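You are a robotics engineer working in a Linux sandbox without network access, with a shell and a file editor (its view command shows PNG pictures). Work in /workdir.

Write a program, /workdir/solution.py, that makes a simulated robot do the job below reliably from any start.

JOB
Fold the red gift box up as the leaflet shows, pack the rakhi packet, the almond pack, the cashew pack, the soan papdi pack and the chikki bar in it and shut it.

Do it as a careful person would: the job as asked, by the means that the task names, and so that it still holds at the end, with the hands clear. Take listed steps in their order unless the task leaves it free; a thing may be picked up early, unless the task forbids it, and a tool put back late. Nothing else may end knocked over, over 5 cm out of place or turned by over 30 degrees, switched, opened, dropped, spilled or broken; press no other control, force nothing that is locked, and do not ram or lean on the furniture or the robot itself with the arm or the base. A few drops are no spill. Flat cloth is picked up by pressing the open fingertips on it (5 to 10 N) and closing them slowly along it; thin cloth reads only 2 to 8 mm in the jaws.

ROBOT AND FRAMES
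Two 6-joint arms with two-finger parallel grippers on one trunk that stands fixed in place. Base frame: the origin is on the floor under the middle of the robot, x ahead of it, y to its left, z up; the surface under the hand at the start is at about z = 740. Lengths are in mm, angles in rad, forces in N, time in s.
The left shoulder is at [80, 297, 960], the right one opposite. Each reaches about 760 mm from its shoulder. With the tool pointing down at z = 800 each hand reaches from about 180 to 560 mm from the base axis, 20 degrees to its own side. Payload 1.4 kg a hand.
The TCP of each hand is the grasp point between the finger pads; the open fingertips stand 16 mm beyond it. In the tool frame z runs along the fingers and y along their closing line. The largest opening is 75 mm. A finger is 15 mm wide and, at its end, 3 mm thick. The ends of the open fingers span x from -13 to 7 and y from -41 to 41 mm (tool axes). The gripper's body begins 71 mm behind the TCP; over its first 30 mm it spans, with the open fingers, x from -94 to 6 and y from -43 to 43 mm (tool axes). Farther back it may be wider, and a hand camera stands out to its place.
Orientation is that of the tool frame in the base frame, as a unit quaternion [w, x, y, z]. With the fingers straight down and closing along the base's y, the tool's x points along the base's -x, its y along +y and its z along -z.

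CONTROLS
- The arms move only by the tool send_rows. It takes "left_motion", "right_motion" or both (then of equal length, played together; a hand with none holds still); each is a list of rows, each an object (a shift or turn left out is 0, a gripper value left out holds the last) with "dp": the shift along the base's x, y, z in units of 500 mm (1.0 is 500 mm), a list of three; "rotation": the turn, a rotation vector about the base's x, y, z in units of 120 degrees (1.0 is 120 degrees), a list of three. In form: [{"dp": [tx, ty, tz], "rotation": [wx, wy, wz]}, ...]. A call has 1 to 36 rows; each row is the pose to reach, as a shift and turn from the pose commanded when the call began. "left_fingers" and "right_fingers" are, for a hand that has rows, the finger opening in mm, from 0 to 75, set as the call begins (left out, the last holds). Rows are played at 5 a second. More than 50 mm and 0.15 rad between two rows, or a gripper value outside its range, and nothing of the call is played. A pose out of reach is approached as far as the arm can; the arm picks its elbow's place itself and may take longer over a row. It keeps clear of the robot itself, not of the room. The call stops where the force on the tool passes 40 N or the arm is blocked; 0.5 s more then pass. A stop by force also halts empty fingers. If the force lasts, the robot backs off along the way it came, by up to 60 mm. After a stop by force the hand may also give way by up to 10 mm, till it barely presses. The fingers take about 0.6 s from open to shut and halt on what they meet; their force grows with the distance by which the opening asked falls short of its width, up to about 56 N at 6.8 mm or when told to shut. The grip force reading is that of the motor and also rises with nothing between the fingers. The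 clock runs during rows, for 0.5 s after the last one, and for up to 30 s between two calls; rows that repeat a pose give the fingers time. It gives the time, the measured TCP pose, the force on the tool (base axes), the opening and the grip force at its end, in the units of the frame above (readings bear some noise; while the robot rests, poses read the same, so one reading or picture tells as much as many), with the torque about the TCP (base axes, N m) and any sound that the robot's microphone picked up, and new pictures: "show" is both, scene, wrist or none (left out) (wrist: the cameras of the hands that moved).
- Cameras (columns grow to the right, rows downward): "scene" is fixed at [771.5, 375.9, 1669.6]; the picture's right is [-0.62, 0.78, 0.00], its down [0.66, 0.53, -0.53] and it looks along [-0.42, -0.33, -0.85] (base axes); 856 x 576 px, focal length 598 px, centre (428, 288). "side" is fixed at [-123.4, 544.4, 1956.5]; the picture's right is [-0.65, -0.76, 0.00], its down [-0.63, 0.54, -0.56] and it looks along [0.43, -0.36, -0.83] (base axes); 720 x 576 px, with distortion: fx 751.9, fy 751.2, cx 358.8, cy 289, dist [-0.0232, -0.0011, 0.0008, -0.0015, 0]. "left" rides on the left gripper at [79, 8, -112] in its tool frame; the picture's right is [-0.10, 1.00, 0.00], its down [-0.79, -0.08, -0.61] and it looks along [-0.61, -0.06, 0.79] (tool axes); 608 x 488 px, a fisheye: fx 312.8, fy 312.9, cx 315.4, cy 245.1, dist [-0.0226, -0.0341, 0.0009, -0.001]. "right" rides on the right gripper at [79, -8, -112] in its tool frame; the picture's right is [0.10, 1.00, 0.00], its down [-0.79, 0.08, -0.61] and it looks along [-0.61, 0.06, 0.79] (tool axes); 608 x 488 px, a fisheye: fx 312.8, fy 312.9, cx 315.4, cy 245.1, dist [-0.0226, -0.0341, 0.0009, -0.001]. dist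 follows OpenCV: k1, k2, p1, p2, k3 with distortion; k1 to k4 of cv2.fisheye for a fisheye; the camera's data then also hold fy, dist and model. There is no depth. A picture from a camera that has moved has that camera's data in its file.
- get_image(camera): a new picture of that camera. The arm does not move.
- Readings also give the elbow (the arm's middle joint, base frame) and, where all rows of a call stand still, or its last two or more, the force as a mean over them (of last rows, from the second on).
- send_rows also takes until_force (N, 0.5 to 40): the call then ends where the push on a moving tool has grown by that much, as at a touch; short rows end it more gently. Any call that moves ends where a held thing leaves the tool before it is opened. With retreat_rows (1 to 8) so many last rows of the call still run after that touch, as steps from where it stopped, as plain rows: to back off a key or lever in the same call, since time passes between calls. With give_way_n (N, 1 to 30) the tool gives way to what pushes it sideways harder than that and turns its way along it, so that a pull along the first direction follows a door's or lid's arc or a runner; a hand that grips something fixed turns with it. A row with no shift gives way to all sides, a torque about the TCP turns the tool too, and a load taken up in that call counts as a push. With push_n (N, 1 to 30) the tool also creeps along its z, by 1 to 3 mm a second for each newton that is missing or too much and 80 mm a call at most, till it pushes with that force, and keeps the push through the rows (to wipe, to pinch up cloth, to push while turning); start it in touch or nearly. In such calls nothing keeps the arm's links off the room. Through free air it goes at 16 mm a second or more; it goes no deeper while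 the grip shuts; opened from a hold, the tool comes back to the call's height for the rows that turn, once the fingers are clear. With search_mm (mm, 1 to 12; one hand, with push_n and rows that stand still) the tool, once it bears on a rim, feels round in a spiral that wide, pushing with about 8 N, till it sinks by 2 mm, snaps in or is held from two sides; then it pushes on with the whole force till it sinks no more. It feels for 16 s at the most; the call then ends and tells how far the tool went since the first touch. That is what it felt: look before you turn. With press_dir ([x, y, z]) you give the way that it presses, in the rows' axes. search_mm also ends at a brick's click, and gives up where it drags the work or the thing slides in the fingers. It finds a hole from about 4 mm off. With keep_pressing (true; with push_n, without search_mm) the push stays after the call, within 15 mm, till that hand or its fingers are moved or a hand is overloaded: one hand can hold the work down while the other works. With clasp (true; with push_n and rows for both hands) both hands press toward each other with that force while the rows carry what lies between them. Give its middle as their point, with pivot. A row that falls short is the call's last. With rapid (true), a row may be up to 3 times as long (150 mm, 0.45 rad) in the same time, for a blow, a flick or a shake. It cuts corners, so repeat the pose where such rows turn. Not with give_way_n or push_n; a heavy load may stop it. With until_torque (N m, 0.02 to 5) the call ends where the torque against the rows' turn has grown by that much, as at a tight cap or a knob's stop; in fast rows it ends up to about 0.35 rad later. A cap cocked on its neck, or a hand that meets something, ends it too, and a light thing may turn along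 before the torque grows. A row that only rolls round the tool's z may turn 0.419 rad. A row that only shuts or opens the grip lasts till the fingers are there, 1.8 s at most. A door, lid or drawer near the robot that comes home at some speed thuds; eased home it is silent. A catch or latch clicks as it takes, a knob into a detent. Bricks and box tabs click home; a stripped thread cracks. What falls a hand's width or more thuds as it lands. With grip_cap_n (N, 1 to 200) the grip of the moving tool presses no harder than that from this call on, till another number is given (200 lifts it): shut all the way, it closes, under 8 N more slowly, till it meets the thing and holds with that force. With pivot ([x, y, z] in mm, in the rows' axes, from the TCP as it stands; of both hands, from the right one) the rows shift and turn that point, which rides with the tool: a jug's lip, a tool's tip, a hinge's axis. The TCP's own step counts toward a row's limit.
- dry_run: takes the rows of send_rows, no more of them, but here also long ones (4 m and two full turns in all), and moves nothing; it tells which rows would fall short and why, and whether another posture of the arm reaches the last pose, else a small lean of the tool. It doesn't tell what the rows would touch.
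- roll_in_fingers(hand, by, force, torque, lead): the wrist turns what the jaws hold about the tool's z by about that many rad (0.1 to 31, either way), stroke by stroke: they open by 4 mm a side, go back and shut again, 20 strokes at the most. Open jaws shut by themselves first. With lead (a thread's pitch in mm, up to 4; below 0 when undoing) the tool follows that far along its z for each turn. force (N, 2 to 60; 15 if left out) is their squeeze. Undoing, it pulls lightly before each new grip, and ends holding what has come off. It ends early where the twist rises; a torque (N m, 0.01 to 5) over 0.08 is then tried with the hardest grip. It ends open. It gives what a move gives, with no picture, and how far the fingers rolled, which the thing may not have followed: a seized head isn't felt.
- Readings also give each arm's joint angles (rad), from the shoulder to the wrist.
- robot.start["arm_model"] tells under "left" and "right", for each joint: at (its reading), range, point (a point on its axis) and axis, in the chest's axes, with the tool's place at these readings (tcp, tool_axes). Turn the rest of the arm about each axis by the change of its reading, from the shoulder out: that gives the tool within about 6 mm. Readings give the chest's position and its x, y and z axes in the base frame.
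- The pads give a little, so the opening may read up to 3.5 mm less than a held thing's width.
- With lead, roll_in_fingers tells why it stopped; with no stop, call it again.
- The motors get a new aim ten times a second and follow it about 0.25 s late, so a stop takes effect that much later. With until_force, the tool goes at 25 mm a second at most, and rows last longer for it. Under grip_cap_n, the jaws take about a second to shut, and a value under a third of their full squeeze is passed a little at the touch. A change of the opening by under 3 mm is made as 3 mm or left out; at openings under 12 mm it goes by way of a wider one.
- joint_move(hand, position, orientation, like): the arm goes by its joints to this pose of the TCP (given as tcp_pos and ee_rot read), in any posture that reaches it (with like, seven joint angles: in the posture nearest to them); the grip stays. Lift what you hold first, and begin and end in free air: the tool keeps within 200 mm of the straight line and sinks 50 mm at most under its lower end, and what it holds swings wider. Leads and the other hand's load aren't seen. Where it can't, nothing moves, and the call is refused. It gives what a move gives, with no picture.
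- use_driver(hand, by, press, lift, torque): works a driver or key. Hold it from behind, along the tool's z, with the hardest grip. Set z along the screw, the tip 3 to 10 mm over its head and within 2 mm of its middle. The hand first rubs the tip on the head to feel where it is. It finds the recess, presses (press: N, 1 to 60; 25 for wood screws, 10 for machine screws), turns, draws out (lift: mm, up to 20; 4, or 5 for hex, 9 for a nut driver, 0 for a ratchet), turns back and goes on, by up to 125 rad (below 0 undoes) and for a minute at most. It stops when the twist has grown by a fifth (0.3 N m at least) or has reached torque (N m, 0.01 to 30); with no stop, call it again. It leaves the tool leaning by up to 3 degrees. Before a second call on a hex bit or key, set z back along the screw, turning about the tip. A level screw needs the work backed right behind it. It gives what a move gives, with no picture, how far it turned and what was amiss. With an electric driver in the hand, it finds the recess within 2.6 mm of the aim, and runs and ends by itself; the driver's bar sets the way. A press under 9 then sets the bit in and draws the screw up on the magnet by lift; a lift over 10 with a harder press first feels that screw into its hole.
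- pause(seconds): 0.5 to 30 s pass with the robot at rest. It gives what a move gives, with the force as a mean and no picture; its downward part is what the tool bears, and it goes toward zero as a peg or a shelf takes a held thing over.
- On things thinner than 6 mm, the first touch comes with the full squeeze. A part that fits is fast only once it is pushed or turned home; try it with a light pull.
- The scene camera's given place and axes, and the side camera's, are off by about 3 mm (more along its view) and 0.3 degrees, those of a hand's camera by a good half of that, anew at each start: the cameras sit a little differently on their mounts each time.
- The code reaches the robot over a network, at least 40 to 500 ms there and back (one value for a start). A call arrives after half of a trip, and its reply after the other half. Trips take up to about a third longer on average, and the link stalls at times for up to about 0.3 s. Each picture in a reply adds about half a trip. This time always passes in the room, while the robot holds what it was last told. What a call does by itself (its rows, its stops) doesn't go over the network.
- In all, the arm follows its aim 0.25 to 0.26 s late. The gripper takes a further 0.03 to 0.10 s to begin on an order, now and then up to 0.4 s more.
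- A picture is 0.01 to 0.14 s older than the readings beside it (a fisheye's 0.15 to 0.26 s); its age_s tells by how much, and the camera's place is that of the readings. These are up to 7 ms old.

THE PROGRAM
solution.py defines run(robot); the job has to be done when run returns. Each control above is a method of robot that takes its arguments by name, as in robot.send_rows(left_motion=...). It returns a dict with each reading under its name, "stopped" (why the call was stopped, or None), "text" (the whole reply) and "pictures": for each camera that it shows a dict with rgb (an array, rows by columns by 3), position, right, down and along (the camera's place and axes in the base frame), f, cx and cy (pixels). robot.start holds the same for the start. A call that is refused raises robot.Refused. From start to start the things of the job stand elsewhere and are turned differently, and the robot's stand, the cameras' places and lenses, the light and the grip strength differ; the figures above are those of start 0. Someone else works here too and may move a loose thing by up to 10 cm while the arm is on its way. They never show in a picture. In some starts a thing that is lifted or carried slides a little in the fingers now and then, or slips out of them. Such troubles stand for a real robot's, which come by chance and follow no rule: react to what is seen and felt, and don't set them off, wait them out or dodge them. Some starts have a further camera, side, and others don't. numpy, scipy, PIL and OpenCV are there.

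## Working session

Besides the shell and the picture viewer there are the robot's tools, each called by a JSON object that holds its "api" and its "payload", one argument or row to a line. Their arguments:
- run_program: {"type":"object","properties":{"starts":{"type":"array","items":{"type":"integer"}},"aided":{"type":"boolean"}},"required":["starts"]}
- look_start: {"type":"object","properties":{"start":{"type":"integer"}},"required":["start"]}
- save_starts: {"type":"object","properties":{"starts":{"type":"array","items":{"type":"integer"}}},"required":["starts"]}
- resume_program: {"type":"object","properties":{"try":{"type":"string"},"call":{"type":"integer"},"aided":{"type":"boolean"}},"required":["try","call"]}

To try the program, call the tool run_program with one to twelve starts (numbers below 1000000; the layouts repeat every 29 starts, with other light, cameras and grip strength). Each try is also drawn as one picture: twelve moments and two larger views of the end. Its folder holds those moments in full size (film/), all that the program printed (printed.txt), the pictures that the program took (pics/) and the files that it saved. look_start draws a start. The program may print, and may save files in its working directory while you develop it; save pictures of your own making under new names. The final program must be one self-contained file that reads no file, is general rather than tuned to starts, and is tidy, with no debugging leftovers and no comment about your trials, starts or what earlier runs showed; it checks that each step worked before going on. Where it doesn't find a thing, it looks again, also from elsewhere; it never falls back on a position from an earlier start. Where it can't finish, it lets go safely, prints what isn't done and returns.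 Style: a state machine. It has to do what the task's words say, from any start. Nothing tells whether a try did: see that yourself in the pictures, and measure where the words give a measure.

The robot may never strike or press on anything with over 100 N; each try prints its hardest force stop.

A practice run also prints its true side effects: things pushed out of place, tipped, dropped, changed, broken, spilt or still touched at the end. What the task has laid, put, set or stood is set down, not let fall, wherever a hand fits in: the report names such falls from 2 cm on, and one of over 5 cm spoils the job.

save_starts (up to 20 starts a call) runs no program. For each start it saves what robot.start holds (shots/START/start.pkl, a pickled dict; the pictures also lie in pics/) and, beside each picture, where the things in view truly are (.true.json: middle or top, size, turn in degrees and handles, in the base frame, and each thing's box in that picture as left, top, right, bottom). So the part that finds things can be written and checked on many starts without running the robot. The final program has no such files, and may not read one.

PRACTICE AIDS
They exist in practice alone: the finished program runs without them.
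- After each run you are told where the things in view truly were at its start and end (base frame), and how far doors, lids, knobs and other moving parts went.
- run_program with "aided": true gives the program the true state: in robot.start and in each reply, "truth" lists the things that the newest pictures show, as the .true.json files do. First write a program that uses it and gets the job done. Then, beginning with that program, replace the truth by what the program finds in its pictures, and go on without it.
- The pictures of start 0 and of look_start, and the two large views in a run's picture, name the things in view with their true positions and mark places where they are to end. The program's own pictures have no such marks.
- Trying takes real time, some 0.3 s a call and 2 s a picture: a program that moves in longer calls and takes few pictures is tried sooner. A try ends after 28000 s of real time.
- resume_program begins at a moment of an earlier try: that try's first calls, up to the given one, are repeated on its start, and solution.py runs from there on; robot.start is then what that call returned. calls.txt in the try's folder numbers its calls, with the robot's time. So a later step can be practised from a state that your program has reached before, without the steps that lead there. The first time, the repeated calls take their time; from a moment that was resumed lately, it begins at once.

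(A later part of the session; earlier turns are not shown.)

```bash
cd /workdir/src; cat j_see.py; cat k_job.py
```

```text
from i_pack import *  #DEV
# ---------------------------------------------------------------- finding things

# Two sets of places to look from: x, y outward, z and the tilt ahead.
LOOKOUTS = (((380, 110, 980, 12), (420, 330, 1010, 28), (320, 300, 950, -10)),
            ((340, 130, 950, -5), (430, 160, 1010, 30), (390, 330, 980, 10)))
# The hue of each pack (degrees, against the table's colour): middle, spread; least and most saturation.
HUES = {"rakhi packet": (80, 12, 0.3, 2), "soan papdi pack": (140, 35, 0.1, 2), "chikki bar": (48, 16, 0.45, 2),
        "almond pack": (22, 20, 0.12, 0.55)}
# The leaflet's board, and spots (along, up) on its red pictures and on the white between them.
BOARD, BOARD_LEAN = np.array([420.0, 297]), rad(28)
PICTURES = [(a, 222) for a in range(-162, 163, 81)] + [(a, 134) for a in range(-81, 163, 81)]
PICTURES += [(a + b, 45 + c) for a in (-101, 101) for b, c in ((-18, 0), (18, 0), (0, 18), (0, -18))]
BLANKS = [(a, b) for a in range(-162, 163, 81) for b in (183, 275)] + [(a, 45) for a in (-180, -40, 20, 185)]
BLANKS += [(-162, 134), (-140, 90), (140, 95)]


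def ground(xs, ys, step, z=TABLE):
    """A level grid of points."""
    return np.stack(np.meshgrid(np.arange(*xs, step), np.arange(*ys, step), [z], indexing="ij"), -1)[:, :, 0]


def lattice(*spans):
    """All combinations of offsets, each from minus its span to plus its span in so many steps."""
    return np.array(list(product(*(np.linspace(-span, span, count) if count > 1 else [0] for span, count in spans))))


def ramp(value, low, high):
    return np.clip((value - low) / (high - low), 0, 1)


def stencil(polygons, heading, step):
    """A square mask of the polygons, turned about its middle."""
    radius = int(max(norm(polygon).max() for polygon in polygons) / step) + 1
    mask = np.zeros((2 * radius + 1,) * 2, "u1")
    for polygon in polygons:
        corners = (polygon @ about(Z, heading)[:2, :2].T)[:, ::-1] / step + radius
        cv2.fillPoly(mask, [np.round(corners * 16).astype("i4")], 1, shift=4)
    return mask.astype("f4")


def best_matches(evidence, grid, headings, kernel):
    """For each heading the place (x, y, z, heading) where its kernel answers most, and that answer."""
    places, answers = [], []
    for heading in headings:
        answer = cv2.filter2D(evidence.astype("f4"), -1, kernel(heading), borderType=cv2.BORDER_CONSTANT)
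        places.append([*grid.reshape(-1, 3)[answer.argmax()], heading])
        answers.append(answer.max())
    return np.array(places), np.array(answers)


def card_evidence(colour):
    """Plus one for red card, minus one for anything else that is not black."""
    return np.where(redness(colour) > 0.3, 1.0, -1.0 * (colour.max(-1) > 55))


def fold_trials(name):
    """Angles to try for a crease: alone, and along with those of the creases that spring back with it."""
    low = -60 if name[:-1] in ("fore", "aft") else 0
    trials = [{name: angle} for angle in rad(np.arange(low, 121, 5))]
    if "side" in name:
        trials += [{name: angle, **dict.fromkeys(family(name)[1:], 0.0)} for angle in rad(np.arange(0, 71, 5))]
    beyond = {"front": ("top", "inner"), "back": ("lid",)}.get(name)
    for angle, next_angle in product(rad(np.arange(0, 101, 10)), repeat=2) if beyond else ():
        trials.append({name: angle, **dict.fromkeys(beyond, next_angle)})
    return trials


def pack_evidence(name, tones):
    """How much each cell of a map of tones looks like the pack's top."""
    if name in HUES:
        hue, spread, least, most = HUES[name]
        off, saturation = abs(deg(np.arctan2(tones[..., 1], tones[..., 0])) - hue), norm(tones[..., :2])
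        saturated = ramp(saturation, least / 2, least) * ramp(saturation, most + 0.2, most)
        return ramp(off, spread + 5, spread - 5) * saturated
    soft = cv2.GaussianBlur(tones, (0, 0), 2)
    print_contrast = cv2.GaussianBlur(abs(tones - soft)[..., 2], (0, 0), 1.5)
    return ramp(print_contrast, 0.025, 0.08) * ramp(norm(soft[..., :2]), 0.25, 0.15) * ramp(soft[..., 2], -0.7, -0.35)


class Finder:
    """Finds the carton, its folds, the packs and the furniture in pictures."""

    def __init__(self, rig):
        self.rig, self.tracker, self.white = rig, rig.tracker, {}

    def look_around(self, lookouts):
        views = []
        for arm, (x, y, z, tilt) in product(self.rig.arms, lookouts):
            arm.travel(frame([x, y * SIDE[arm.hand], z], DOWN @ about(Y, -rad(tilt))), 75, rest=1, look=True)
            views.append(self.rig.views[-1])
        return views + self.rig.snap()

    def refit(self, views):
        for view in sorted(views, key=lambda view: view.name in HANDS):
            self.rig.see(view)
        return agreement(views)

    def find_carton(self, views):
        """Looks for the carton, folded as it is thought to be, all over the table."""
        grid, before = ground((100, 900), (-700, 700), 6), self.tracker.snapshot()
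        evidence = sum(card_evidence(view.colours(grid)) * ~self.rig.hidden(view, grid) for view in views)
        frames = panel_frames(np.eye(4), self.tracker.angles)
        outlines = [place(T, PANELS[name].rim)[:, :2] for name, T in frames.items()]
        headings = rad(np.arange(0, 360, 4))
        places, answers = best_matches(evidence, grid, headings, lambda heading: stencil(outlines, heading, 6))
        fits = [(sum(view.found for view in views), before)] if self.rig.tracking else []
        for _ in range(2):  # the blank's two ends look much alike
            x, y, _, heading = places[answers.argmax()]
            answers[abs(wrap(headings - heading)) < 0.8] = -np.inf
            self.tracker.restore(before)
            self.tracker.assume([0, 1, 2], [x, y, heading], [12, 12, 0.06])
            self.refit(views)
            fits.append((sum(view.found for view in views), self.tracker.snapshot()))
        log("find_carton", [f[0] for f in fits])  #DEV
        self.tracker.restore(max(fits, key=lambda fit: fit[0])[1])
        self.refit(views)

    def silhouette(self, view):
        """A function that tells how many square mm of red a set of panel frames explains in the view."""
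        height, width = view.rgb.shape[:2]
        pixels = ground((1.5, width), (1.5, height), 3)[..., :2].swapaxes(0, 1)
        rays = view.rays(pixels)
        points = view.eye + rays * ((view.eye[2] - TABLE) / np.maximum(-rays[..., 2:], 0.15))
        evidence = card_evidence(view.sample(pixels)) * ~self.rig.hidden(view, points)
        distance = np.minimum(norm(points - view.eye), norm(self.tracker.box[:3, 3] - view.eye) + 200)
        evidence *= (3 * distance / view.focal[0]) ** 2

        def explained(frames):
            mask = np.zeros(evidence.shape, "u1")
            for name, T in frames.items():
                corners = view.project(place(T, PANELS[name].rim)) / 3 - 0.5
                cv2.fillPoly(mask, [np.round(corners * 16).astype("i4")], 1, shift=4)
            return evidence[mask > 0].sum()

        return explained

    def scan_folds(self, views, names):
        """Tries all angles of these creases against the views' silhouettes; returns those that are not as thought."""
        views, changed = [self.silhouette(view) for view in views], {}
        for name in names:
            angles = {**self.tracker.angles, **changed}
            trials = [{name: angles[name]}, *fold_trials(name)]
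            gains = np.array([sum(explained(self.tracker.frames(**{**changed, **trial})) for explained in views)
                              for trial in trials])
            off = np.array([max(abs(angle - angles[crease]) for crease, angle in trial.items()) for trial in trials])
            area = sum(4 * PANELS[member].half[:2].prod() for member in family(name))
            gains = (gains - gains[0]) / area - 0.03 * off
            log("  scan", name, round(deg(angles[name])), "->", astr({k: deg(v) for k, v in trials[gains.argmax()].items()}), round(gains.max(), 3))  #DEV
            if gains.max() > 0.12 and off[gains.argmax()] > rad(8):
                changed.update(trials[gains.argmax()])
        return changed

    def check_folds(self, views, names):
        """Corrects those of the creases that stand otherwise than thought; tells whether the views then agree."""
        changed = self.scan_folds(views, names)
        if changed:
            self.tracker.loosen(2)
            for name, angle in changed.items():
                self.tracker.assume_fold(name, angle, rad(6))
            self.refit(views)
        return agreement(views) > 0.66

    def tones(self, view, points):
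        """Colours against the table's, as logarithms: red over green, green over blue, and brightness."""
        c = np.log((view.colours(points) + 8) / (self.white[view.name] + 8))
        return np.stack([c[..., 0] - c[..., 1], c[..., 1] - c[..., 2], c.mean(-1)], -1)

    def learn_white(self, views):
        grid, samples = ground((360, 620), (-380, 600), 12), {}
        for view in views:
            colours = view.colours(grid)[~self.rig.hidden(view, grid)]
            samples.setdefault(view.name, []).extend([*colours[redness(colours) < 0.2], (130, 130, 120)])
        self.white = {name: np.median(rows, 0).astype("f4") for name, rows in samples.items()}

    def table_border(self, views, grid):
        """The row of the grid at which the table's colour ends all along, and how clearly it does."""
        profile = np.zeros(len(grid) - 2)
        for view in views:
            tones = self.tones(view, grid) * (3, 3, 1)
            tones[self.rig.hidden(view, grid) | (tones[..., 0] > 0.5)] = np.nan
            steps = np.ma.masked_invalid(tones[2:] - tones[:-2])
            step = norm(np.ma.median(steps, 1).filled(0)) * ramp(steps[..., 0].count(1), 8, 30)
            profile += ramp(step, 0.06, 0.4)
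        return grid[profile.argmax() + 1, 0], profile.max() - np.median(profile)

    def find_table(self, views):
        """Finds the table's near edge, and the wall at its right end."""
        edge, clearness = self.table_border(views, ground((120, 420), (-400, 600), 4))
        log("table", edge[0], round(clearness, 2))  #DEV
        self.rig.table_edge = edge[0] if clearness > 1.5 else SHELF[0][0, 3] + SHELF[1][0]  # else it is under the shelf
        foot, clearness = self.table_border(views, ground((self.rig.table_edge, 720), (-760, -380), 4).swapaxes(0, 1))
        log("wall", foot[1], round(clearness, 2))  #DEV
        if clearness > 0.6:
            self.rig.furniture["wall"] = frame([500, foot[1] - 192, 1000]), np.array([700, 200, 700])

    def find_leaflet(self, views):
        spots = np.array([(up * np.sin(BOARD_LEAN), a, up * np.cos(BOARD_LEAN)) for a, up in PICTURES + BLANKS])
        weights = np.r_[np.ones(len(PICTURES)), -np.ones(len(BLANKS))] / len(PICTURES)
        best = np.array([780, 0, TABLE, 0])
        for offsets in (lattice((260, 27), (500, 46), (0, 1), (0.8, 11)), lattice((20, 9), (20, 9), (0, 1), (0.16, 9))):
            points = place(level_poses(best + offsets)[:, None], spots)
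            answers = sum((ramp(redness(view.colours(points)), 0.08, 0.2) * view.shows(view.project(points))) @ weights
                          for view in views)
            answers *= box_gap((best + offsets)[:, None, :3], 0, panel_boxes(self.tracker.frames(), NAMES)) > 20
            best = best + offsets[answers.argmax()]
        log("leaflet", best[:2], deg(best[3]), round(answers.max(), 2))  #DEV
        if answers.max() > 0.9:
            middle = frame(np.zeros(3), about(Y, BOARD_LEAN), (-20, 0, -BOARD[1] / 2))
            self.rig.furniture["leaflet"] = level_poses(best) @ middle, np.array([26, *(BOARD / 2 + 6)])

    def fit_pack(self, pack, views, turn=0.2):
        """Fits the pack's edges to the views near where it is thought to be; returns its pose and their sharpness."""
        spots, normals, frames = *pack.edges(), self.tracker.frames()
        best = np.append(pack.pose[:3, 3], heading_of(pack.pose))
        points, sights = place(pack.pose, spots), []
        for view in views:
            shown = ~self.rig.hidden(view, points, [pack.name])
            shown &= (spots[:, 2] > 0) | ((normals @ local(pack.pose, view.eye)) > norm(pack.size))
            shown &= card_depth(frames, view.eye, unit(points - view.eye)) > norm(points - view.eye) - 12
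            if shown[spots[:, 2] > 0].mean() > 0.55:
                sights.append((view, shown, norm(best[:3] - view.eye) / view.focal[0]))
        if not sights:
            return pack.pose, 0.0
        for reach, count, heights, turn in ((16, 9, 1, turn), (4, 7, 5, 0.08), (1.5, 5, 5, 0.025)):
            places = best + lattice((reach, count), (reach, count), (reach, heights), (turn, max(int(turn / 0.08), 5)))
            poses, total, weight = level_poses(places)[:, None], 0, 0
            for view, shown, pixel in sights:
                across = normals[shown] * max(reach / 5, 0.8 * pixel)
                inside, outside = (np.log(view.colours(place(poses, spots[shown] + s * across)) + 8) for s in (-1, 1))
                contrast = norm(inside - outside)
                total, weight = total + (contrast / (contrast + 0.25)).sum(1) / pixel, weight + shown.sum() / pixel
            sharpness = total / weight - 0.001 * (places[:, 2] - pack.pose[2, 3]) ** 2
            best = places[sharpness.argmax()]
        return level_poses(best), sharpness.max()

    def find_packs(self, views, names):
        """Looks for these packs all over the table; those that are not found are no longer known."""
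        known = {name: self.rig.packs.pop(name, None) or Pack(name, None) for name in names}
        grid = ground((self.rig.table_edge - 30, 900), (-650, 750), 3, TABLE + 19)
        sights = [(self.tones(view, grid), ~self.rig.hidden(view, grid)) for view in views]
        for name in sorted(names, key=lambda name: [*HUES, name].index(name)):
            evidence = sum(pack_evidence(name, tones) * shown for tones, shown in sights)
            evidence /= np.maximum(sum(shown for _, shown in sights), min(len(views), 2))
            evidence *= box_gap(grid[..., None, :], 0, self.rig.solids(NAMES)) > 6
            corners = np.array([(-1, -1), (1, -1), (1, 1), (-1, 1)]) * SIZES[name][:2] / 2

            def kernel(heading):
                outer = stencil([corners + 12 * np.sign(corners)], heading, 3)
                inner = cv2.erode(outer, cv2.getStructuringElement(cv2.MORPH_ELLIPSE, (9, 9)), borderValue=0)
                return inner / inner.sum() - 0.6 * (outer - inner) / (outer - inner).sum()

            places, answers = best_matches(evidence, grid, rad(np.arange(0, 180, 12)), kernel)
            pack = known[name]
            pack.seat, pack.pose = None, level_poses(places[answers.argmax()] - (0, 0, pack.size[2] / 2, 0))
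            pack.pose, sharpness = self.fit_pack(pack, views, np.pi / 2)
            pack.dev = answers.max(), sharpness  #DEV
            log("find_pack", name, pack.pose[:3, 3], round(answers.max(), 2), round(sharpness, 2))  #DEV
< truncated lines 259-278 >
            self.find_packs(views, gone)


from j_see import *  #DEV
# ---------------------------------------------------------------- the job


class State(Enum):
    SURVEY = auto()
    CLEAR = auto()
    CENTRE = auto()
    SIDES = auto()
    EARS = auto()
    FRONT = auto()
    LOCK = auto()
    FLAPS = auto()
    BACK = auto()
    PACK = auto()
    SHUT = auto()
    WITHDRAW = auto()
    RELOCATE = auto()
    RECOVER = auto()
    END = auto()


# The stages of the work in their order: what each achieves, and the creases that it may bend.
STAGES = {
    State.SIDES: ("folding the sides up", family("side+") + family("side-")),
    State.EARS: ("folding the ears in", family("side+") + family("side-")),
    State.FRONT: ("folding the front wall", family("front")),
    State.LOCK: ("locking the front wall", family("front")),
    State.FLAPS: ("folding the wings and the flap", ["wing+", "wing-", "flap"]),
    State.BACK: ("folding the back wall", LID),
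    State.PACK: ("packing", []),
    State.SHUT: ("shutting the lid", ["back", "lid"]),
}
HOME_SHIFTS = list(product((0, -12, 12), (0, -25, 25, 55), (0, -3, 3)))  # x, y (mm) and heading (degrees)


class GiveUp(Exception):
    """A step has failed too often."""


class Job:
    """The state machine. Each pass through a stage does one step; CLEAR and CENTRE make room before every step."""

    def __init__(self, robot):
        self.rig = Rig(robot)
        self.tracker, self.finder = self.rig.tracker, Finder(self.rig)
        self.folder, self.packer = Folder(self.rig), Packer(self.rig, self.finder)
        self.stage, self.tries = State.SIDES, Counter()
        self.home_shift, self.reached, self.awkward = HOME_SHIFTS[0], np.eye(4), None

    def run(self, state=State.SURVEY):
        handlers = {State.SURVEY: self.survey, State.CLEAR: self.clear, State.CENTRE: self.centre,
                    State.SIDES: self.sides, State.EARS: self.ears, State.FRONT: self.front, State.LOCK: self.lock,
                    State.FLAPS: self.flaps, State.BACK: self.back, State.PACK: self.pack, State.SHUT: self.shut,
                    State.RELOCATE: self.relocate, State.RECOVER: self.recover, State.WITHDRAW: self.withdraw}
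        while state is not State.END:
            try:
                state = passing(self, state)  #DEV
                state = handlers[state]()
            except OutOfReach as trouble:
                log("OUT OF REACH", trouble)  #DEV
                self.awkward, state = trouble.step, State.RELOCATE
            except GiveUp as reason:
                log("GIVE UP", reason)  #DEV
                print("Giving up:", reason)
                state = State.WITHDRAW
            except Exception as trouble:  # whatever else spoils a step: Trouble, a refused call, a shape not foreseen
                log("TROUBLE", trouble, "" if isinstance(trouble, Trouble) else "CRASH " + __import__("traceback").format_exc())  #DEV
                print("Trouble:", trouble)
                state = State.RECOVER

    def attempt(self, what, limit):
        self.tries[what] += 1
        if self.tries[what] > limit:
            raise GiveUp(f"could not {what}")

    def advance(self):
        self.stage = State(self.stage.value + 1)
        if self.stage is State.FLAPS:
            self.home_shift = HOME_SHIFTS[0]
        return self.stage if self.stage is State.WITHDRAW else State.CLEAR

    def angle(self, name):
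        return deg(self.tracker.angles[name])

    def near_and_far(self, kind):
        """The two sides or wings, the one next to the robot first."""
        return [kind + sign for sign in ("+-" if self.tracker.box[0, 0] < 0 else "-+")]

    def inspect(self, *creases):
        """Checks the result of a step in the hand's last picture and those of the fixed cameras."""
        views = self.rig.views[-1:] + self.rig.snap()
        if not self.finder.check_folds(views, creases):
            raise Trouble("the carton does not look as expected")
        self.finder.check_packs(views)
        return State.CLEAR

    def home(self):
        """Where the hands can do the next step.

        For a near panel to be pried up, its crease lies on the table, and its edge either well on it or well beyond it.
        """
        edge, way = self.rig.table_edge, np.sign(-self.tracker.box[1, 1])
        side, wing = self.near_and_far("side")[0], self.near_and_far("wing")[0]
        if self.angle(side) < 70 or (self.stage is State.FLAPS and not self.lifted(wing, wing)):
            x = max(400, edge + (174 if edge < 256 else 114))
        else:
            x = max(388, edge + 62)
        y, (dx, dy, turn) = 22 if self.stage.value < State.FLAPS.value else 50, self.home_shift
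        return level_poses(np.array([x + dx, way * (y + dy), TABLE, np.pi * (way > 0) + way * rad(2 + turn)]))

    def at_home(self):
        """Whether the carton is close to its home, or has not strayed far since it was."""
        distance, turn = apart(self.tracker.box, self.home())
        leeway = 28 if np.allclose(self.reached, self.home()) else 7 + self.tries["slide the carton within reach"]
        return max(distance, 190 * turn) < leeway

    def keep_out(self, spare=0):
        """Boxes that cover the carton's way home, and the room that the fingers need round it there."""
        way = blend(self.home(), self.tracker.box, np.linspace(0, 1, 7), np.zeros(3))
        if self.at_home():
            way = way[-1:]
        return [(T, half + (14 if i else 24) + spare) for i, box in enumerate(way)
                for T, half in panel_boxes(panel_frames(box, self.tracker.angles), NAMES)]

    def unpacked(self):
        return [name for name in SIZES if name not in self.rig.packs or self.rig.packs[name].seat is None]

    def look_everywhere(self):
        self.tries["look"] += 1
        return self.finder.look_around(LOOKOUTS[self.tries["look"] % 2 == 0])

    def survey(self):
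        self.attempt("find the box", 3)
        views = self.rig.views[-4:] + self.look_everywhere()
        self.finder.find_carton(views)
        if agreement(views) < 0.66 or sum(view.found for view in views) < 200:
            return State.SURVEY
        self.rig.tracking = True
        self.finder.find_leaflet(views)
        self.finder.learn_white(views)
        self.finder.find_table(views)
        self.finder.find_packs(views, list(SIZES))
        return State.CLEAR

    def clear(self):
        """Finds the packs that have gone missing, and moves those aside that lie in the way."""
        missing = [name for name in SIZES if name not in self.rig.packs and self.tries["find " + name] < 4]
        if missing:
            self.tries.update("find " + name for name in missing)
            self.finder.find_packs(self.look_everywhere(), missing)
            return State.CLEAR
        keep_out = self.keep_out()
        packs = [pack for pack in self.rig.loose_packs() if pack.gap(pack.pose, keep_out) < 0.01]
        if not packs:
            return State.CENTRE
        pack = min(packs, key=lambda pack: (self.tries[f"move the {pack.name} aside"], -abs(pack.pose[1, 3])))
        self.attempt(f"move the {pack.name} aside", 8)
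        self.packer.put_aside(pack, self.keep_out(10))
        return State.CLEAR

    def centre(self):
        """Slides the carton to where the hands can work on it."""
        if self.at_home():
            self.reached, self.tries["slide the carton within reach"] = self.home(), 0
            return self.stage
        self.attempt("slide the carton within reach", 12)
        self.reached = np.eye(4)
        distance, turn = apart(self.tracker.box, self.home())
        walled = max(self.angle("side+"), self.angle("side-")) > 55
        for part in np.array([1, 0.6, 0.3]) / max(distance / 110, turn / rad(24), 1):
            target = blend(self.tracker.box, self.home(), np.array([part]), np.zeros(3))[0]
            try:
                (self.folder.drag if walled else self.folder.slide)(target)
                return self.inspect()
            except OutOfReach:
                continue
        raise Trouble("the hands cannot get at the carton to slide it")

    def relocate(self):
        """Chooses a new home for the carton, where the hands can do the step that was out of their reach."""
        self.attempt("find a place to " + self.awkward.title, 5)
        before, scores = self.tracker.snapshot(), {}
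        for self.home_shift in HOME_SHIFTS:
            self.tracker.restore(before)
            home = self.home()
            self.tracker.x[POSE] = *home[:2, 3], heading_of(home)
            pair = self.folder.choose(self.awkward)
            cost = norm(np.divide(self.home_shift, (60, 90, 15))) + self.tries[self.awkward.title, self.home_shift]
            scores[self.home_shift] = (pair[0].score if pair else -9) - cost
        self.tracker.restore(before)
        self.home_shift, self.reached = max(scores, key=scores.get), np.eye(4)
        self.tries[self.awkward.title, self.home_shift] += 1
        log("relocate", self.home_shift, round(scores[self.home_shift], 2))  #DEV
        return State.CLEAR

    def lifted(self, name, hinge):
        """Whether a fingerpad can get under the edge. A second prying weakens the inner wall's crease, so that less
        will do there at first."""
        return self.folder.edge(name, hinge)[2] > (3 if name == "inner" and not self.tries["fold the front"] else 4.5)

    def pry(self, name):
        self.attempt(f"pry up the {name}", 7)
        self.folder.pry(name)
        self.rig.verify()
        return State.CLEAR

    def bend(self, name, hinge, last):
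        """Pries a panel's edge off the table or, if it is clear of it, carries it round the hinge to that angle."""
        if not self.lifted(name, hinge):
            return self.pry(name)
        self.attempt(f"fold the {hinge}", 5)
        self.folder.fold(name, hinge, rad(last))
        return self.inspect(*family(hinge))

    def sides(self):
        sides, wing = self.near_and_far("side"), self.near_and_far("wing")[0]
        for name, hinge in ("inner", "front"), (wing, wing):  # later on, the hand has no room or no support for this
            if self.angle(sides[0]) < 70 and not self.lifted(name, hinge):
                return self.pry(name)
        for name in sides:
            if self.angle(name) < 70:
                return self.bend(name, name, 163)
        return self.advance()

    def ears(self):
        sides = self.near_and_far("side")[::-1]
        for side in sides:
            for name in family(side)[1:]:
                if self.angle(name) < 70:
                    self.attempt(f"fold the ear {name}", 4)
                    self.folder.fold_ear(name)
                    return self.inspect(name)
        for side in sides:
            if abs(self.angle(side) - 90) > 2.5 + 3 * self.tries[f"straighten the {side}"]:
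                self.attempt(f"straighten the {side}", 4)
                self.folder.straighten(side, rad(91))
                self.rig.verify()
                return State.CLEAR
        return self.advance()

    def tucked(self):
        return min(self.angle("front"), (self.angle("top") + self.angle("inner")) / 2) > 72

    def front(self):
        if self.tucked():
            return self.advance()
        if self.angle("front") < 20:
            return self.bend("inner", "front", 80)
        self.attempt("tuck in the front", 4)
        self.folder.tuck()
        return self.inspect("front", "top", "inner")

    def lock(self):
        if not self.tucked():
            self.stage, self.rig.clicks = State.FRONT, 0
            return State.CLEAR
        if self.rig.clicks >= 2:
            return self.advance()
        self.attempt("click the tabs home", 5)
        if self.tries["click the tabs home"] > 1:
            self.folder.straighten("front", np.pi / 2, push=14)
        self.folder.click()
        return self.inspect("front", "top", "inner")

    def flaps(self):
        for name in self.near_and_far("wing"):
            if self.angle(name) < 80:
                return self.bend(name, name, 171)
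        if self.angle("flap") < 66:  # creased any further, the flap would not bear on the front wall and hold the lid
            return self.bend("flap", "flap", 142 + 3 * self.tries["fold the flap"])
        return self.advance()

    def back(self):
        if self.angle("back") + self.angle("lid") > 8:
            self.folder.require(shut_step(self.tracker.angles))  # the carton is slid while it is still empty
            return self.advance()
        self.attempt("fold the back wall up", 4)
        self.folder.lift_lid()
        return self.inspect("back")

    def pack(self):
        for name in self.unpacked():
            if name in self.rig.packs and self.tries["pack " + name] < 8:
                self.tries["pack " + name] += 1
                pack = self.rig.packs[name]
                pair = self.packer.choose_carry(pack, "box", self.packer.berths(pack))
                if pair:
                    self.packer.carry(pack, *pair)
                else:
                    self.packer.put_aside(pack, self.keep_out(10))
                return State.CLEAR
        return self.advance()

    def shut(self):
        if self.angle("back") + self.angle("lid") > 174:
            return self.advance()
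        self.attempt("shut the lid", 5)
        if self.tries["shut the lid"] > 1:  # the flap may have been bent
            self.tracker.assume_fold("flap", self.tracker.angles["flap"] - rad(15), rad(16))
            self.look_everywhere()
        self.folder.shut()
        for arm in self.rig.arms:
            arm.park()
        self.rig.snap("left")
        return self.inspect(*["back", "lid", "flap"] * 2)

    def free_hands(self):
        """Lets go and withdraws both hands; one may have to make way before the other can."""
        for action in Arm.release, Arm.park:
            for arm in self.rig.arms * 2:
                with suppress(Exception):
                    action(arm)

    def recover(self):
        """Frees the hands, and finds the carton, its folds and the packs anew."""
        self.attempt("recover", 14)
        self.free_hands()
        if not self.rig.tracking:
            return State.SURVEY
        self.tracker.loosen(3, rad(2))
        views = self.look_everywhere()
        if agreement(views) < 0.75:
            self.finder.find_carton(views)
        if not self.finder.check_folds(views, STAGES[self.stage][1] * 2):
            return State.RECOVER
        self.finder.find_packs(views, self.unpacked())
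        return State.CLEAR

    def withdraw(self):
        self.free_hands()
        undone = [what for stage, (what, _) in STAGES.items() if stage.value >= self.stage.value and what != "packing"]
        undone += ["packing the " + name for name in self.unpacked()]
        print("Not done: " + ", ".join(undone) if undone else "The box is folded, packed and shut.")
        return State.END


#FIN def run(robot):
#FIN     Job(robot).run()
```

```bash
cd /workdir/src; sed -n 250,281p j_see.py; cat f_plan.py; cat off.py dv.py b.sh
```

```text
                inner = cv2.erode(outer, cv2.getStructuringElement(cv2.MORPH_ELLIPSE, (9, 9)), borderValue=0)
                return inner / inner.sum() - 0.6 * (outer - inner) / (outer - inner).sum()

            places, answers = best_matches(evidence, grid, rad(np.arange(0, 180, 12)), kernel)
            pack = known[name]
            pack.seat, pack.pose = None, level_poses(places[answers.argmax()] - (0, 0, pack.size[2] / 2, 0))
            pack.pose, sharpness = self.fit_pack(pack, views, np.pi / 2)
            pack.dev = answers.max(), sharpness  #DEV
            log("find_pack", name, pack.pose[:3, 3], round(answers.max(), 2), round(sharpness, 2))  #DEV
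            if answers.max() > 0.2 and sharpness > 0.36:
                self.rig.packs[name] = pack

    def confirm(self, pack, views):
        """Finds the pack where it is thought to be, or else anywhere; tells whether it was found."""
        for least, more in ((0.5, list), (0.44, self.rig.snap)):
            views = views + more()
            pose, sharpness = self.fit_pack(pack, views)
            log("  confirm", pack.name, pose[:3, 3] - pack.pose[:3, 3], round(sharpness, 2))  #DEV
            if sharpness > least:
                pack.pose = pose
                return True
        self.find_packs(views, [pack.name])
        return pack.name in self.rig.packs

    def check_packs(self, views):
        """Looks again for the loose packs whose places the views show empty."""
        gone = [pack.name for pack in self.rig.loose_packs() if 0 < self.fit_pack(pack, views)[1] < 0.33]
        if gone:
            log("gone", gone)  #DEV
            self.find_packs(views, gone)


from e_arms import *  #DEV
# ---------------------------------------------------------------- planning a step


class Way:
    """Key poses of a hand, the first clear of the work; the tool point that works, a cost and further details."""

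    def __init__(self, poses, tip, cost=0.0, **details):
        self.poses, self.tip, self.cost = np.array(poses), tip, cost
        self.__dict__.update(details)


class Step:
    """The ways to do a step, in the frame that is named as its origin.

    touches: what the hand may come near; helper: the other hand's step; force: the push down at the second key pose;
    support: how far from the table's edge the work must stay; swept: boxes that moving card passes through.
    """

    def __init__(self, title, origin, ways, opening, touches=(), helper=None, force=0, support=-np.inf, swept=()):
        self.title, self.origin, self.ways, self.opening, self.touches = title, origin, ways, opening, touches
        self.helper, self.force, self.support, self.swept = helper, force, support, swept
        self.poses, self.tips, self.costs = (np.array([getattr(w, k) for w in ways]) for k in ("poses", "tip", "cost"))


class Plan:
    """A way, given to an arm."""

    def __init__(self, arm, step, way, score, told):
        self.arm, self.step, self.opening, self.score, self.told = arm, step, step.opening, score, told
        self.__dict__.update(way.__dict__)

    def at(self, poses):
        return self.arm.rig.origin(self.step.origin) @ np.array(poses)

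    def hover(self):
        return self.at(self.poses[0])


def lowest_corner(R, across=0.0):
    """The point of a fingertip that is lowest when the tool has these axes."""
    return np.array([0.5 - 5.5 * np.clip(R[2, 0] / 0.15, -1, 1), across, 16])


def upright_axes(headings, tilts):
    return [about(Z, a) @ DOWN @ about(Y, b) for a in rad(headings) for b in rad(tilts)]


def hold_step(spots, force, swept=(), path=np.eye(4)[None]):
    """Pressing the card down at one of the spots (x, y, cost), while the carton goes along a path of poses."""
    ways = []
    for R, (x, y, cost) in product(upright_axes(np.arange(0, 360, 20), [-30, -15, 12, 28]), spots):
        tip = lowest_corner(R)
        hover, down = frame([(x, y, CARD + 55), (x, y, CARD)], R, tip)
        ways.append(Way([hover, *(path @ down), *(path[1:][-1:] @ hover)], tip, cost))
    return Step("hold the card down", "box", ways, 50, force=force, support=22, swept=swept)


class Planner:
    """Finds which hand can do a step, and how, and brings the hands there."""

    def __init__(self, rig):
        self.rig, self.tracker, self.arms = rig, rig.tracker, rig.arms

    def rank(self, step, arm):
        """The arm's plans that are within its reach and touch nothing else, the best first."""
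        origin = self.rig.origin(step.origin)
        poses = origin @ step.poses
        q, margin = self.tracker.joints(arm.hand, poses)
        offset, strain = load_offset(arm.hand, q[:, 1], -Z * step.force, step.tips)
        margin = np.minimum(margin.min(1), np.minimum(q[:, 1] + offset - LOW, HIGH - q[:, 1] - offset).min(1))
        inland = place(poses[:, 1:], step.tips[:, None])[..., 0].min(1) - self.rig.table_edge
        i = np.flatnonzero((margin > 0.02) & (strain < 1.2) & (inland > step.support))
        boxes = self.rig.solids(step.touches) + [(origin @ T, half) for T, half in step.swept]
        room = arm.room(poses[i], step.opening, boxes, tips=not set(step.touches) & set(NAMES)).min(1)
        told = chain(arm.hand, q[i, 1] + offset[i])[0]  # the robot keeps its command clear of itself
        body = arm.room(told, step.opening, [SHELF], table=0)
        score = 4 * np.minimum(margin[i], 0.25) + np.minimum(room, 14) / 14 - step.costs[i] - strain[i]
        score -= 0.08 * norm(q[i, 0] - arm.aim) + np.maximum(14 - body, 0) / 4
        return [Plan(arm, step, step.ways[i[k]], score[k], told[k]) for k in np.argsort(-score) if room[k] > 2]

    def choose(self, step):
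        """The best plan for the step and the helping hand's plan that goes with it; or None."""
        pairs = []
        for arm in self.arms:
            plans = self.rank(step, arm)[:12]
            if not step.helper:
                pairs += [(plan.score, plan, None) for plan in plans[:1]]
                continue
            helps = self.rank(step.helper, arm.other) if plans else []
            scores = np.array([help.score for help in helps])
            poses = np.array([[*help.at(help.poses), help.told] for help in helps])
            found = 0
            for plan in plans if helps else ():
                gap = arm.other.gap_to(poses, step.helper.opening, arm.balls(plan.at(plan.poses), step.opening)).min(1)
                score = plan.score + scores + np.minimum(gap, 40) / 12 - 99 * (gap < 10)
                if gap.max() >= 10:
                    pairs.append((score.max(), plan, helps[score.argmax()]))
                    helps[score.argmax()].gap = gap[score.argmax()]  #DEV
                    found += 1
                if found == 3:
                    break
        return max(pairs, key=lambda pair: pair[0])[1:] if pairs else None

    def require(self, step):
        pair = self.choose(step)
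        if pair is None:
            raise OutOfReach(step)
        return pair

    def take_up(self, step):
        """Brings the hands over their work, and one that holds the card down onto it; returns their plans."""
        pair = plan, helper = self.require(step)
        arm, other = plan.arm, plan.arm.other
        note(step.title, "", plan, helper)  #DEV
        arm.regain()
        other.regain()
        if not helper:
            if arm.gap_to(plan.at(plan.poses), plan.opening, other.balls()).min() < 30:
                other.park()
            arm.travel(plan.hover(), plan.opening, rest=1, look=True)
            self.rig.verify()
            return pair
        first, second = helper, plan
        if other.gap_to(helper.hover(), 75, arm.balls()) < arm.gap_to(plan.hover(), 75, other.balls()):
            first, second = plan, helper
        first.arm.travel(first.hover(), first.opening)
        nodes = second.arm.route(second.hover(), 75)
        if nodes is None:
            first.arm.park()
            second.arm.travel(second.hover(), second.opening)
            second, nodes = first, first.arm.route(first.hover(), 75)
        if nodes is None:
            raise Trouble("the arms are in each other's way")
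        second.arm.follow(nodes, rest=1, fingers=second.opening, look=True)
        self.rig.verify()
        if helper.step.force:
            self.press(helper)
        return pair

    def press(self, plan):
        down, force = plan.at(plan.poses[1]), plan.step.force
        plan.arm.glide([shifted(down, Z * 12), down, down], [NO_FORCE, NO_FORCE, -Z * force], plan.tip, 15, rest=0)
        log("  press", plan.arm.hand, force, plan.arm.force)  #DEV
        if plan.arm.force[2] < force * 0.6 - 7:
            raise Trouble("the pressing hand does not bear on the card")

    def let_go(self, plan, **how):
        arm = plan.arm
        arm.glide([arm.goal, shifted(arm.goal, Z * 10), shifted(arm.goal, Z * 60)], tip=plan.tip, **{"rest": 0, **how})


class OutOfReach(Trouble):
    def __init__(self, step):
        super().__init__("the hands cannot get there to " + step.title)
        self.step = step


import sys,os; sys.path.insert(0,'/workdir/src')
src=open('/workdir/solution.py').read()
import types; m=types.ModuleType('solution'); sys.modules['solution']=m; exec(compile(src,'solution.py','exec'),m.__dict__)
from solution import *
import dv
os.chdir('/tmp')
def ck(run,n):
    with open(f'/workdir/runs/{run}/ck_{n}.pkl','rb') as f: u=Up(f); u.robot=None; job,state=u.load()
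    m.RIG=job.rig; return job
def views_of(job,L,ns):
    V=[]
    for d in L:
        if d['n'] in ns:
            job.rig.reply={k:v for k,v in d.items() if k!='pictures'}
            for c in d['pictures']:
                v=job.rig.view(c,dv.pic(d,c)); V.append(v)
    return V
# offline helpers
import sys,glob,pickle,time; sys.path.insert(0,'/workdir/src')
from d_track import *
from PIL import Image
np.set_printoptions(precision=1,suppress=True,linewidth=220)
def rundir(n):
    if '_' in str(n): a,b=n.split('_'); return f'/workdir/runs/{int(a):03d}_start{b}'
    return sorted(glob.glob(f'/workdir/runs/{int(n):03d}_*'))[0] if n is not None else sorted(glob.glob('/workdir/runs/*'))[-1]
def load(n=None):
    L=[]
    with open(rundir(n)+'/log.pkl','rb') as f:
        while True:
            try: L.append(pickle.load(f))
            except EOFError: return L
def pic(d,c):
    p=dict(d['pictures'][c])
    if p['rgb'].ndim<3: p['rgb']=cv2.imdecode(p['rgb'],1)
    return p
def sheet(ims,cols=3,scale=1,path='/tmp/a.png',gain=1):
    h=max(i.shape[0] for i in ims); w=max(i.shape[1] for i in ims)
    ims=[np.pad(i,((0,h-i.shape[0]),(0,w-i.shape[1]),(0,0))) for i in ims]; ims+=[ims[0]*0]*(-len(ims)%cols)
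    g=np.vstack([np.hstack(ims[i:i+cols]) for i in range(0,len(ims),cols)])
    g=np.clip(g*float(gain),0,255).astype('u1')
    Image.fromarray(cv2.resize(g,None,fx=scale,fy=scale,interpolation=cv2.INTER_AREA)).save(path)
def label(im,t): im=np.ascontiguousarray(im); cv2.putText(im,str(t),(5,22),0,.7,(255,255,0),2); return im
TN={'front':'front wall','top':'wall top','inner':'inner wall','back':'back wall','lid':'lid','flap':'lid flap'}
for s,w in(('+','right'),('-','left')): TN.update({'side'+s:w+' side','fore'+s:w+' front ear','aft'+s:w+' back ear','wing'+s:w+' lid wing'})
def truth(r): return {x['name'].replace('red gift box ',''):x for x in (r['truth']['things'] if isinstance(r['truth'],dict) else r['truth'])}
def tang(r): t=truth(r); return {k:t[v]['now'] for k,v in TN.items() if v in t and 'now' in t[v]}
def overlay(view,tr=None,scale=1):
    im=cv2.resize(view.rgb,None,fx=scale,fy=scale,interpolation=cv2.INTER_CUBIC)
    if hasattr(view,'fit'):
        panel,px,n,off,found=view.fit
        for p,m,o,f in zip(px,n,off,found): cv2.circle(im,tuple(np.round((p*scale-.5)*16).astype(int)),20,(0,255,0) if f and abs(o)<1.5 else (255,255,0) if f else (0,120,255),-1,cv2.LINE_AA,4)
    return im
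import json
def shot(n):
    s=pickle.load(open(f'/workdir/shots/{n}/start.pkl','rb')); T={}
    for f in glob.glob(f'/workdir/shots/{n}/pics/*.true.json'): T.update({t['name']:t for t in json.load(open(f))['things']})
    return s,T
def ortho(view,x0=100,x1=900,y0=-750,y1=650,res=2,z=740):
    X_,Y_=np.meshgrid(np.arange(x1,x0,-res),np.arange(y1,y0,-res),indexing='ij'); px=view.project(np.stack([X_,Y_,0*X_+z],-1).astype(float))
    return (view.sample(px)*view.shows(px,1)[...,None]).astype('u1')
#!/bin/bash
# ./b.sh UNTIL [run:call ...]     (R = recoveries allowed)
cd /workdir/src; u=$1; shift; { echo -n "FROMS={"; for a in "$@"; do r=${a%:*}; c=${a#*:}; ls ../runs/$r/ck_$c.pkl >&2; echo -n "'${r##*start}':('$r','$c'),"; done; echo "}"; } > /tmp/cfg.py; echo "UNTIL='$u'; STOP_RECOVER=${R:-3}" >> /tmp/cfg.py; ./build.sh /tmp/cfg.py $X
```

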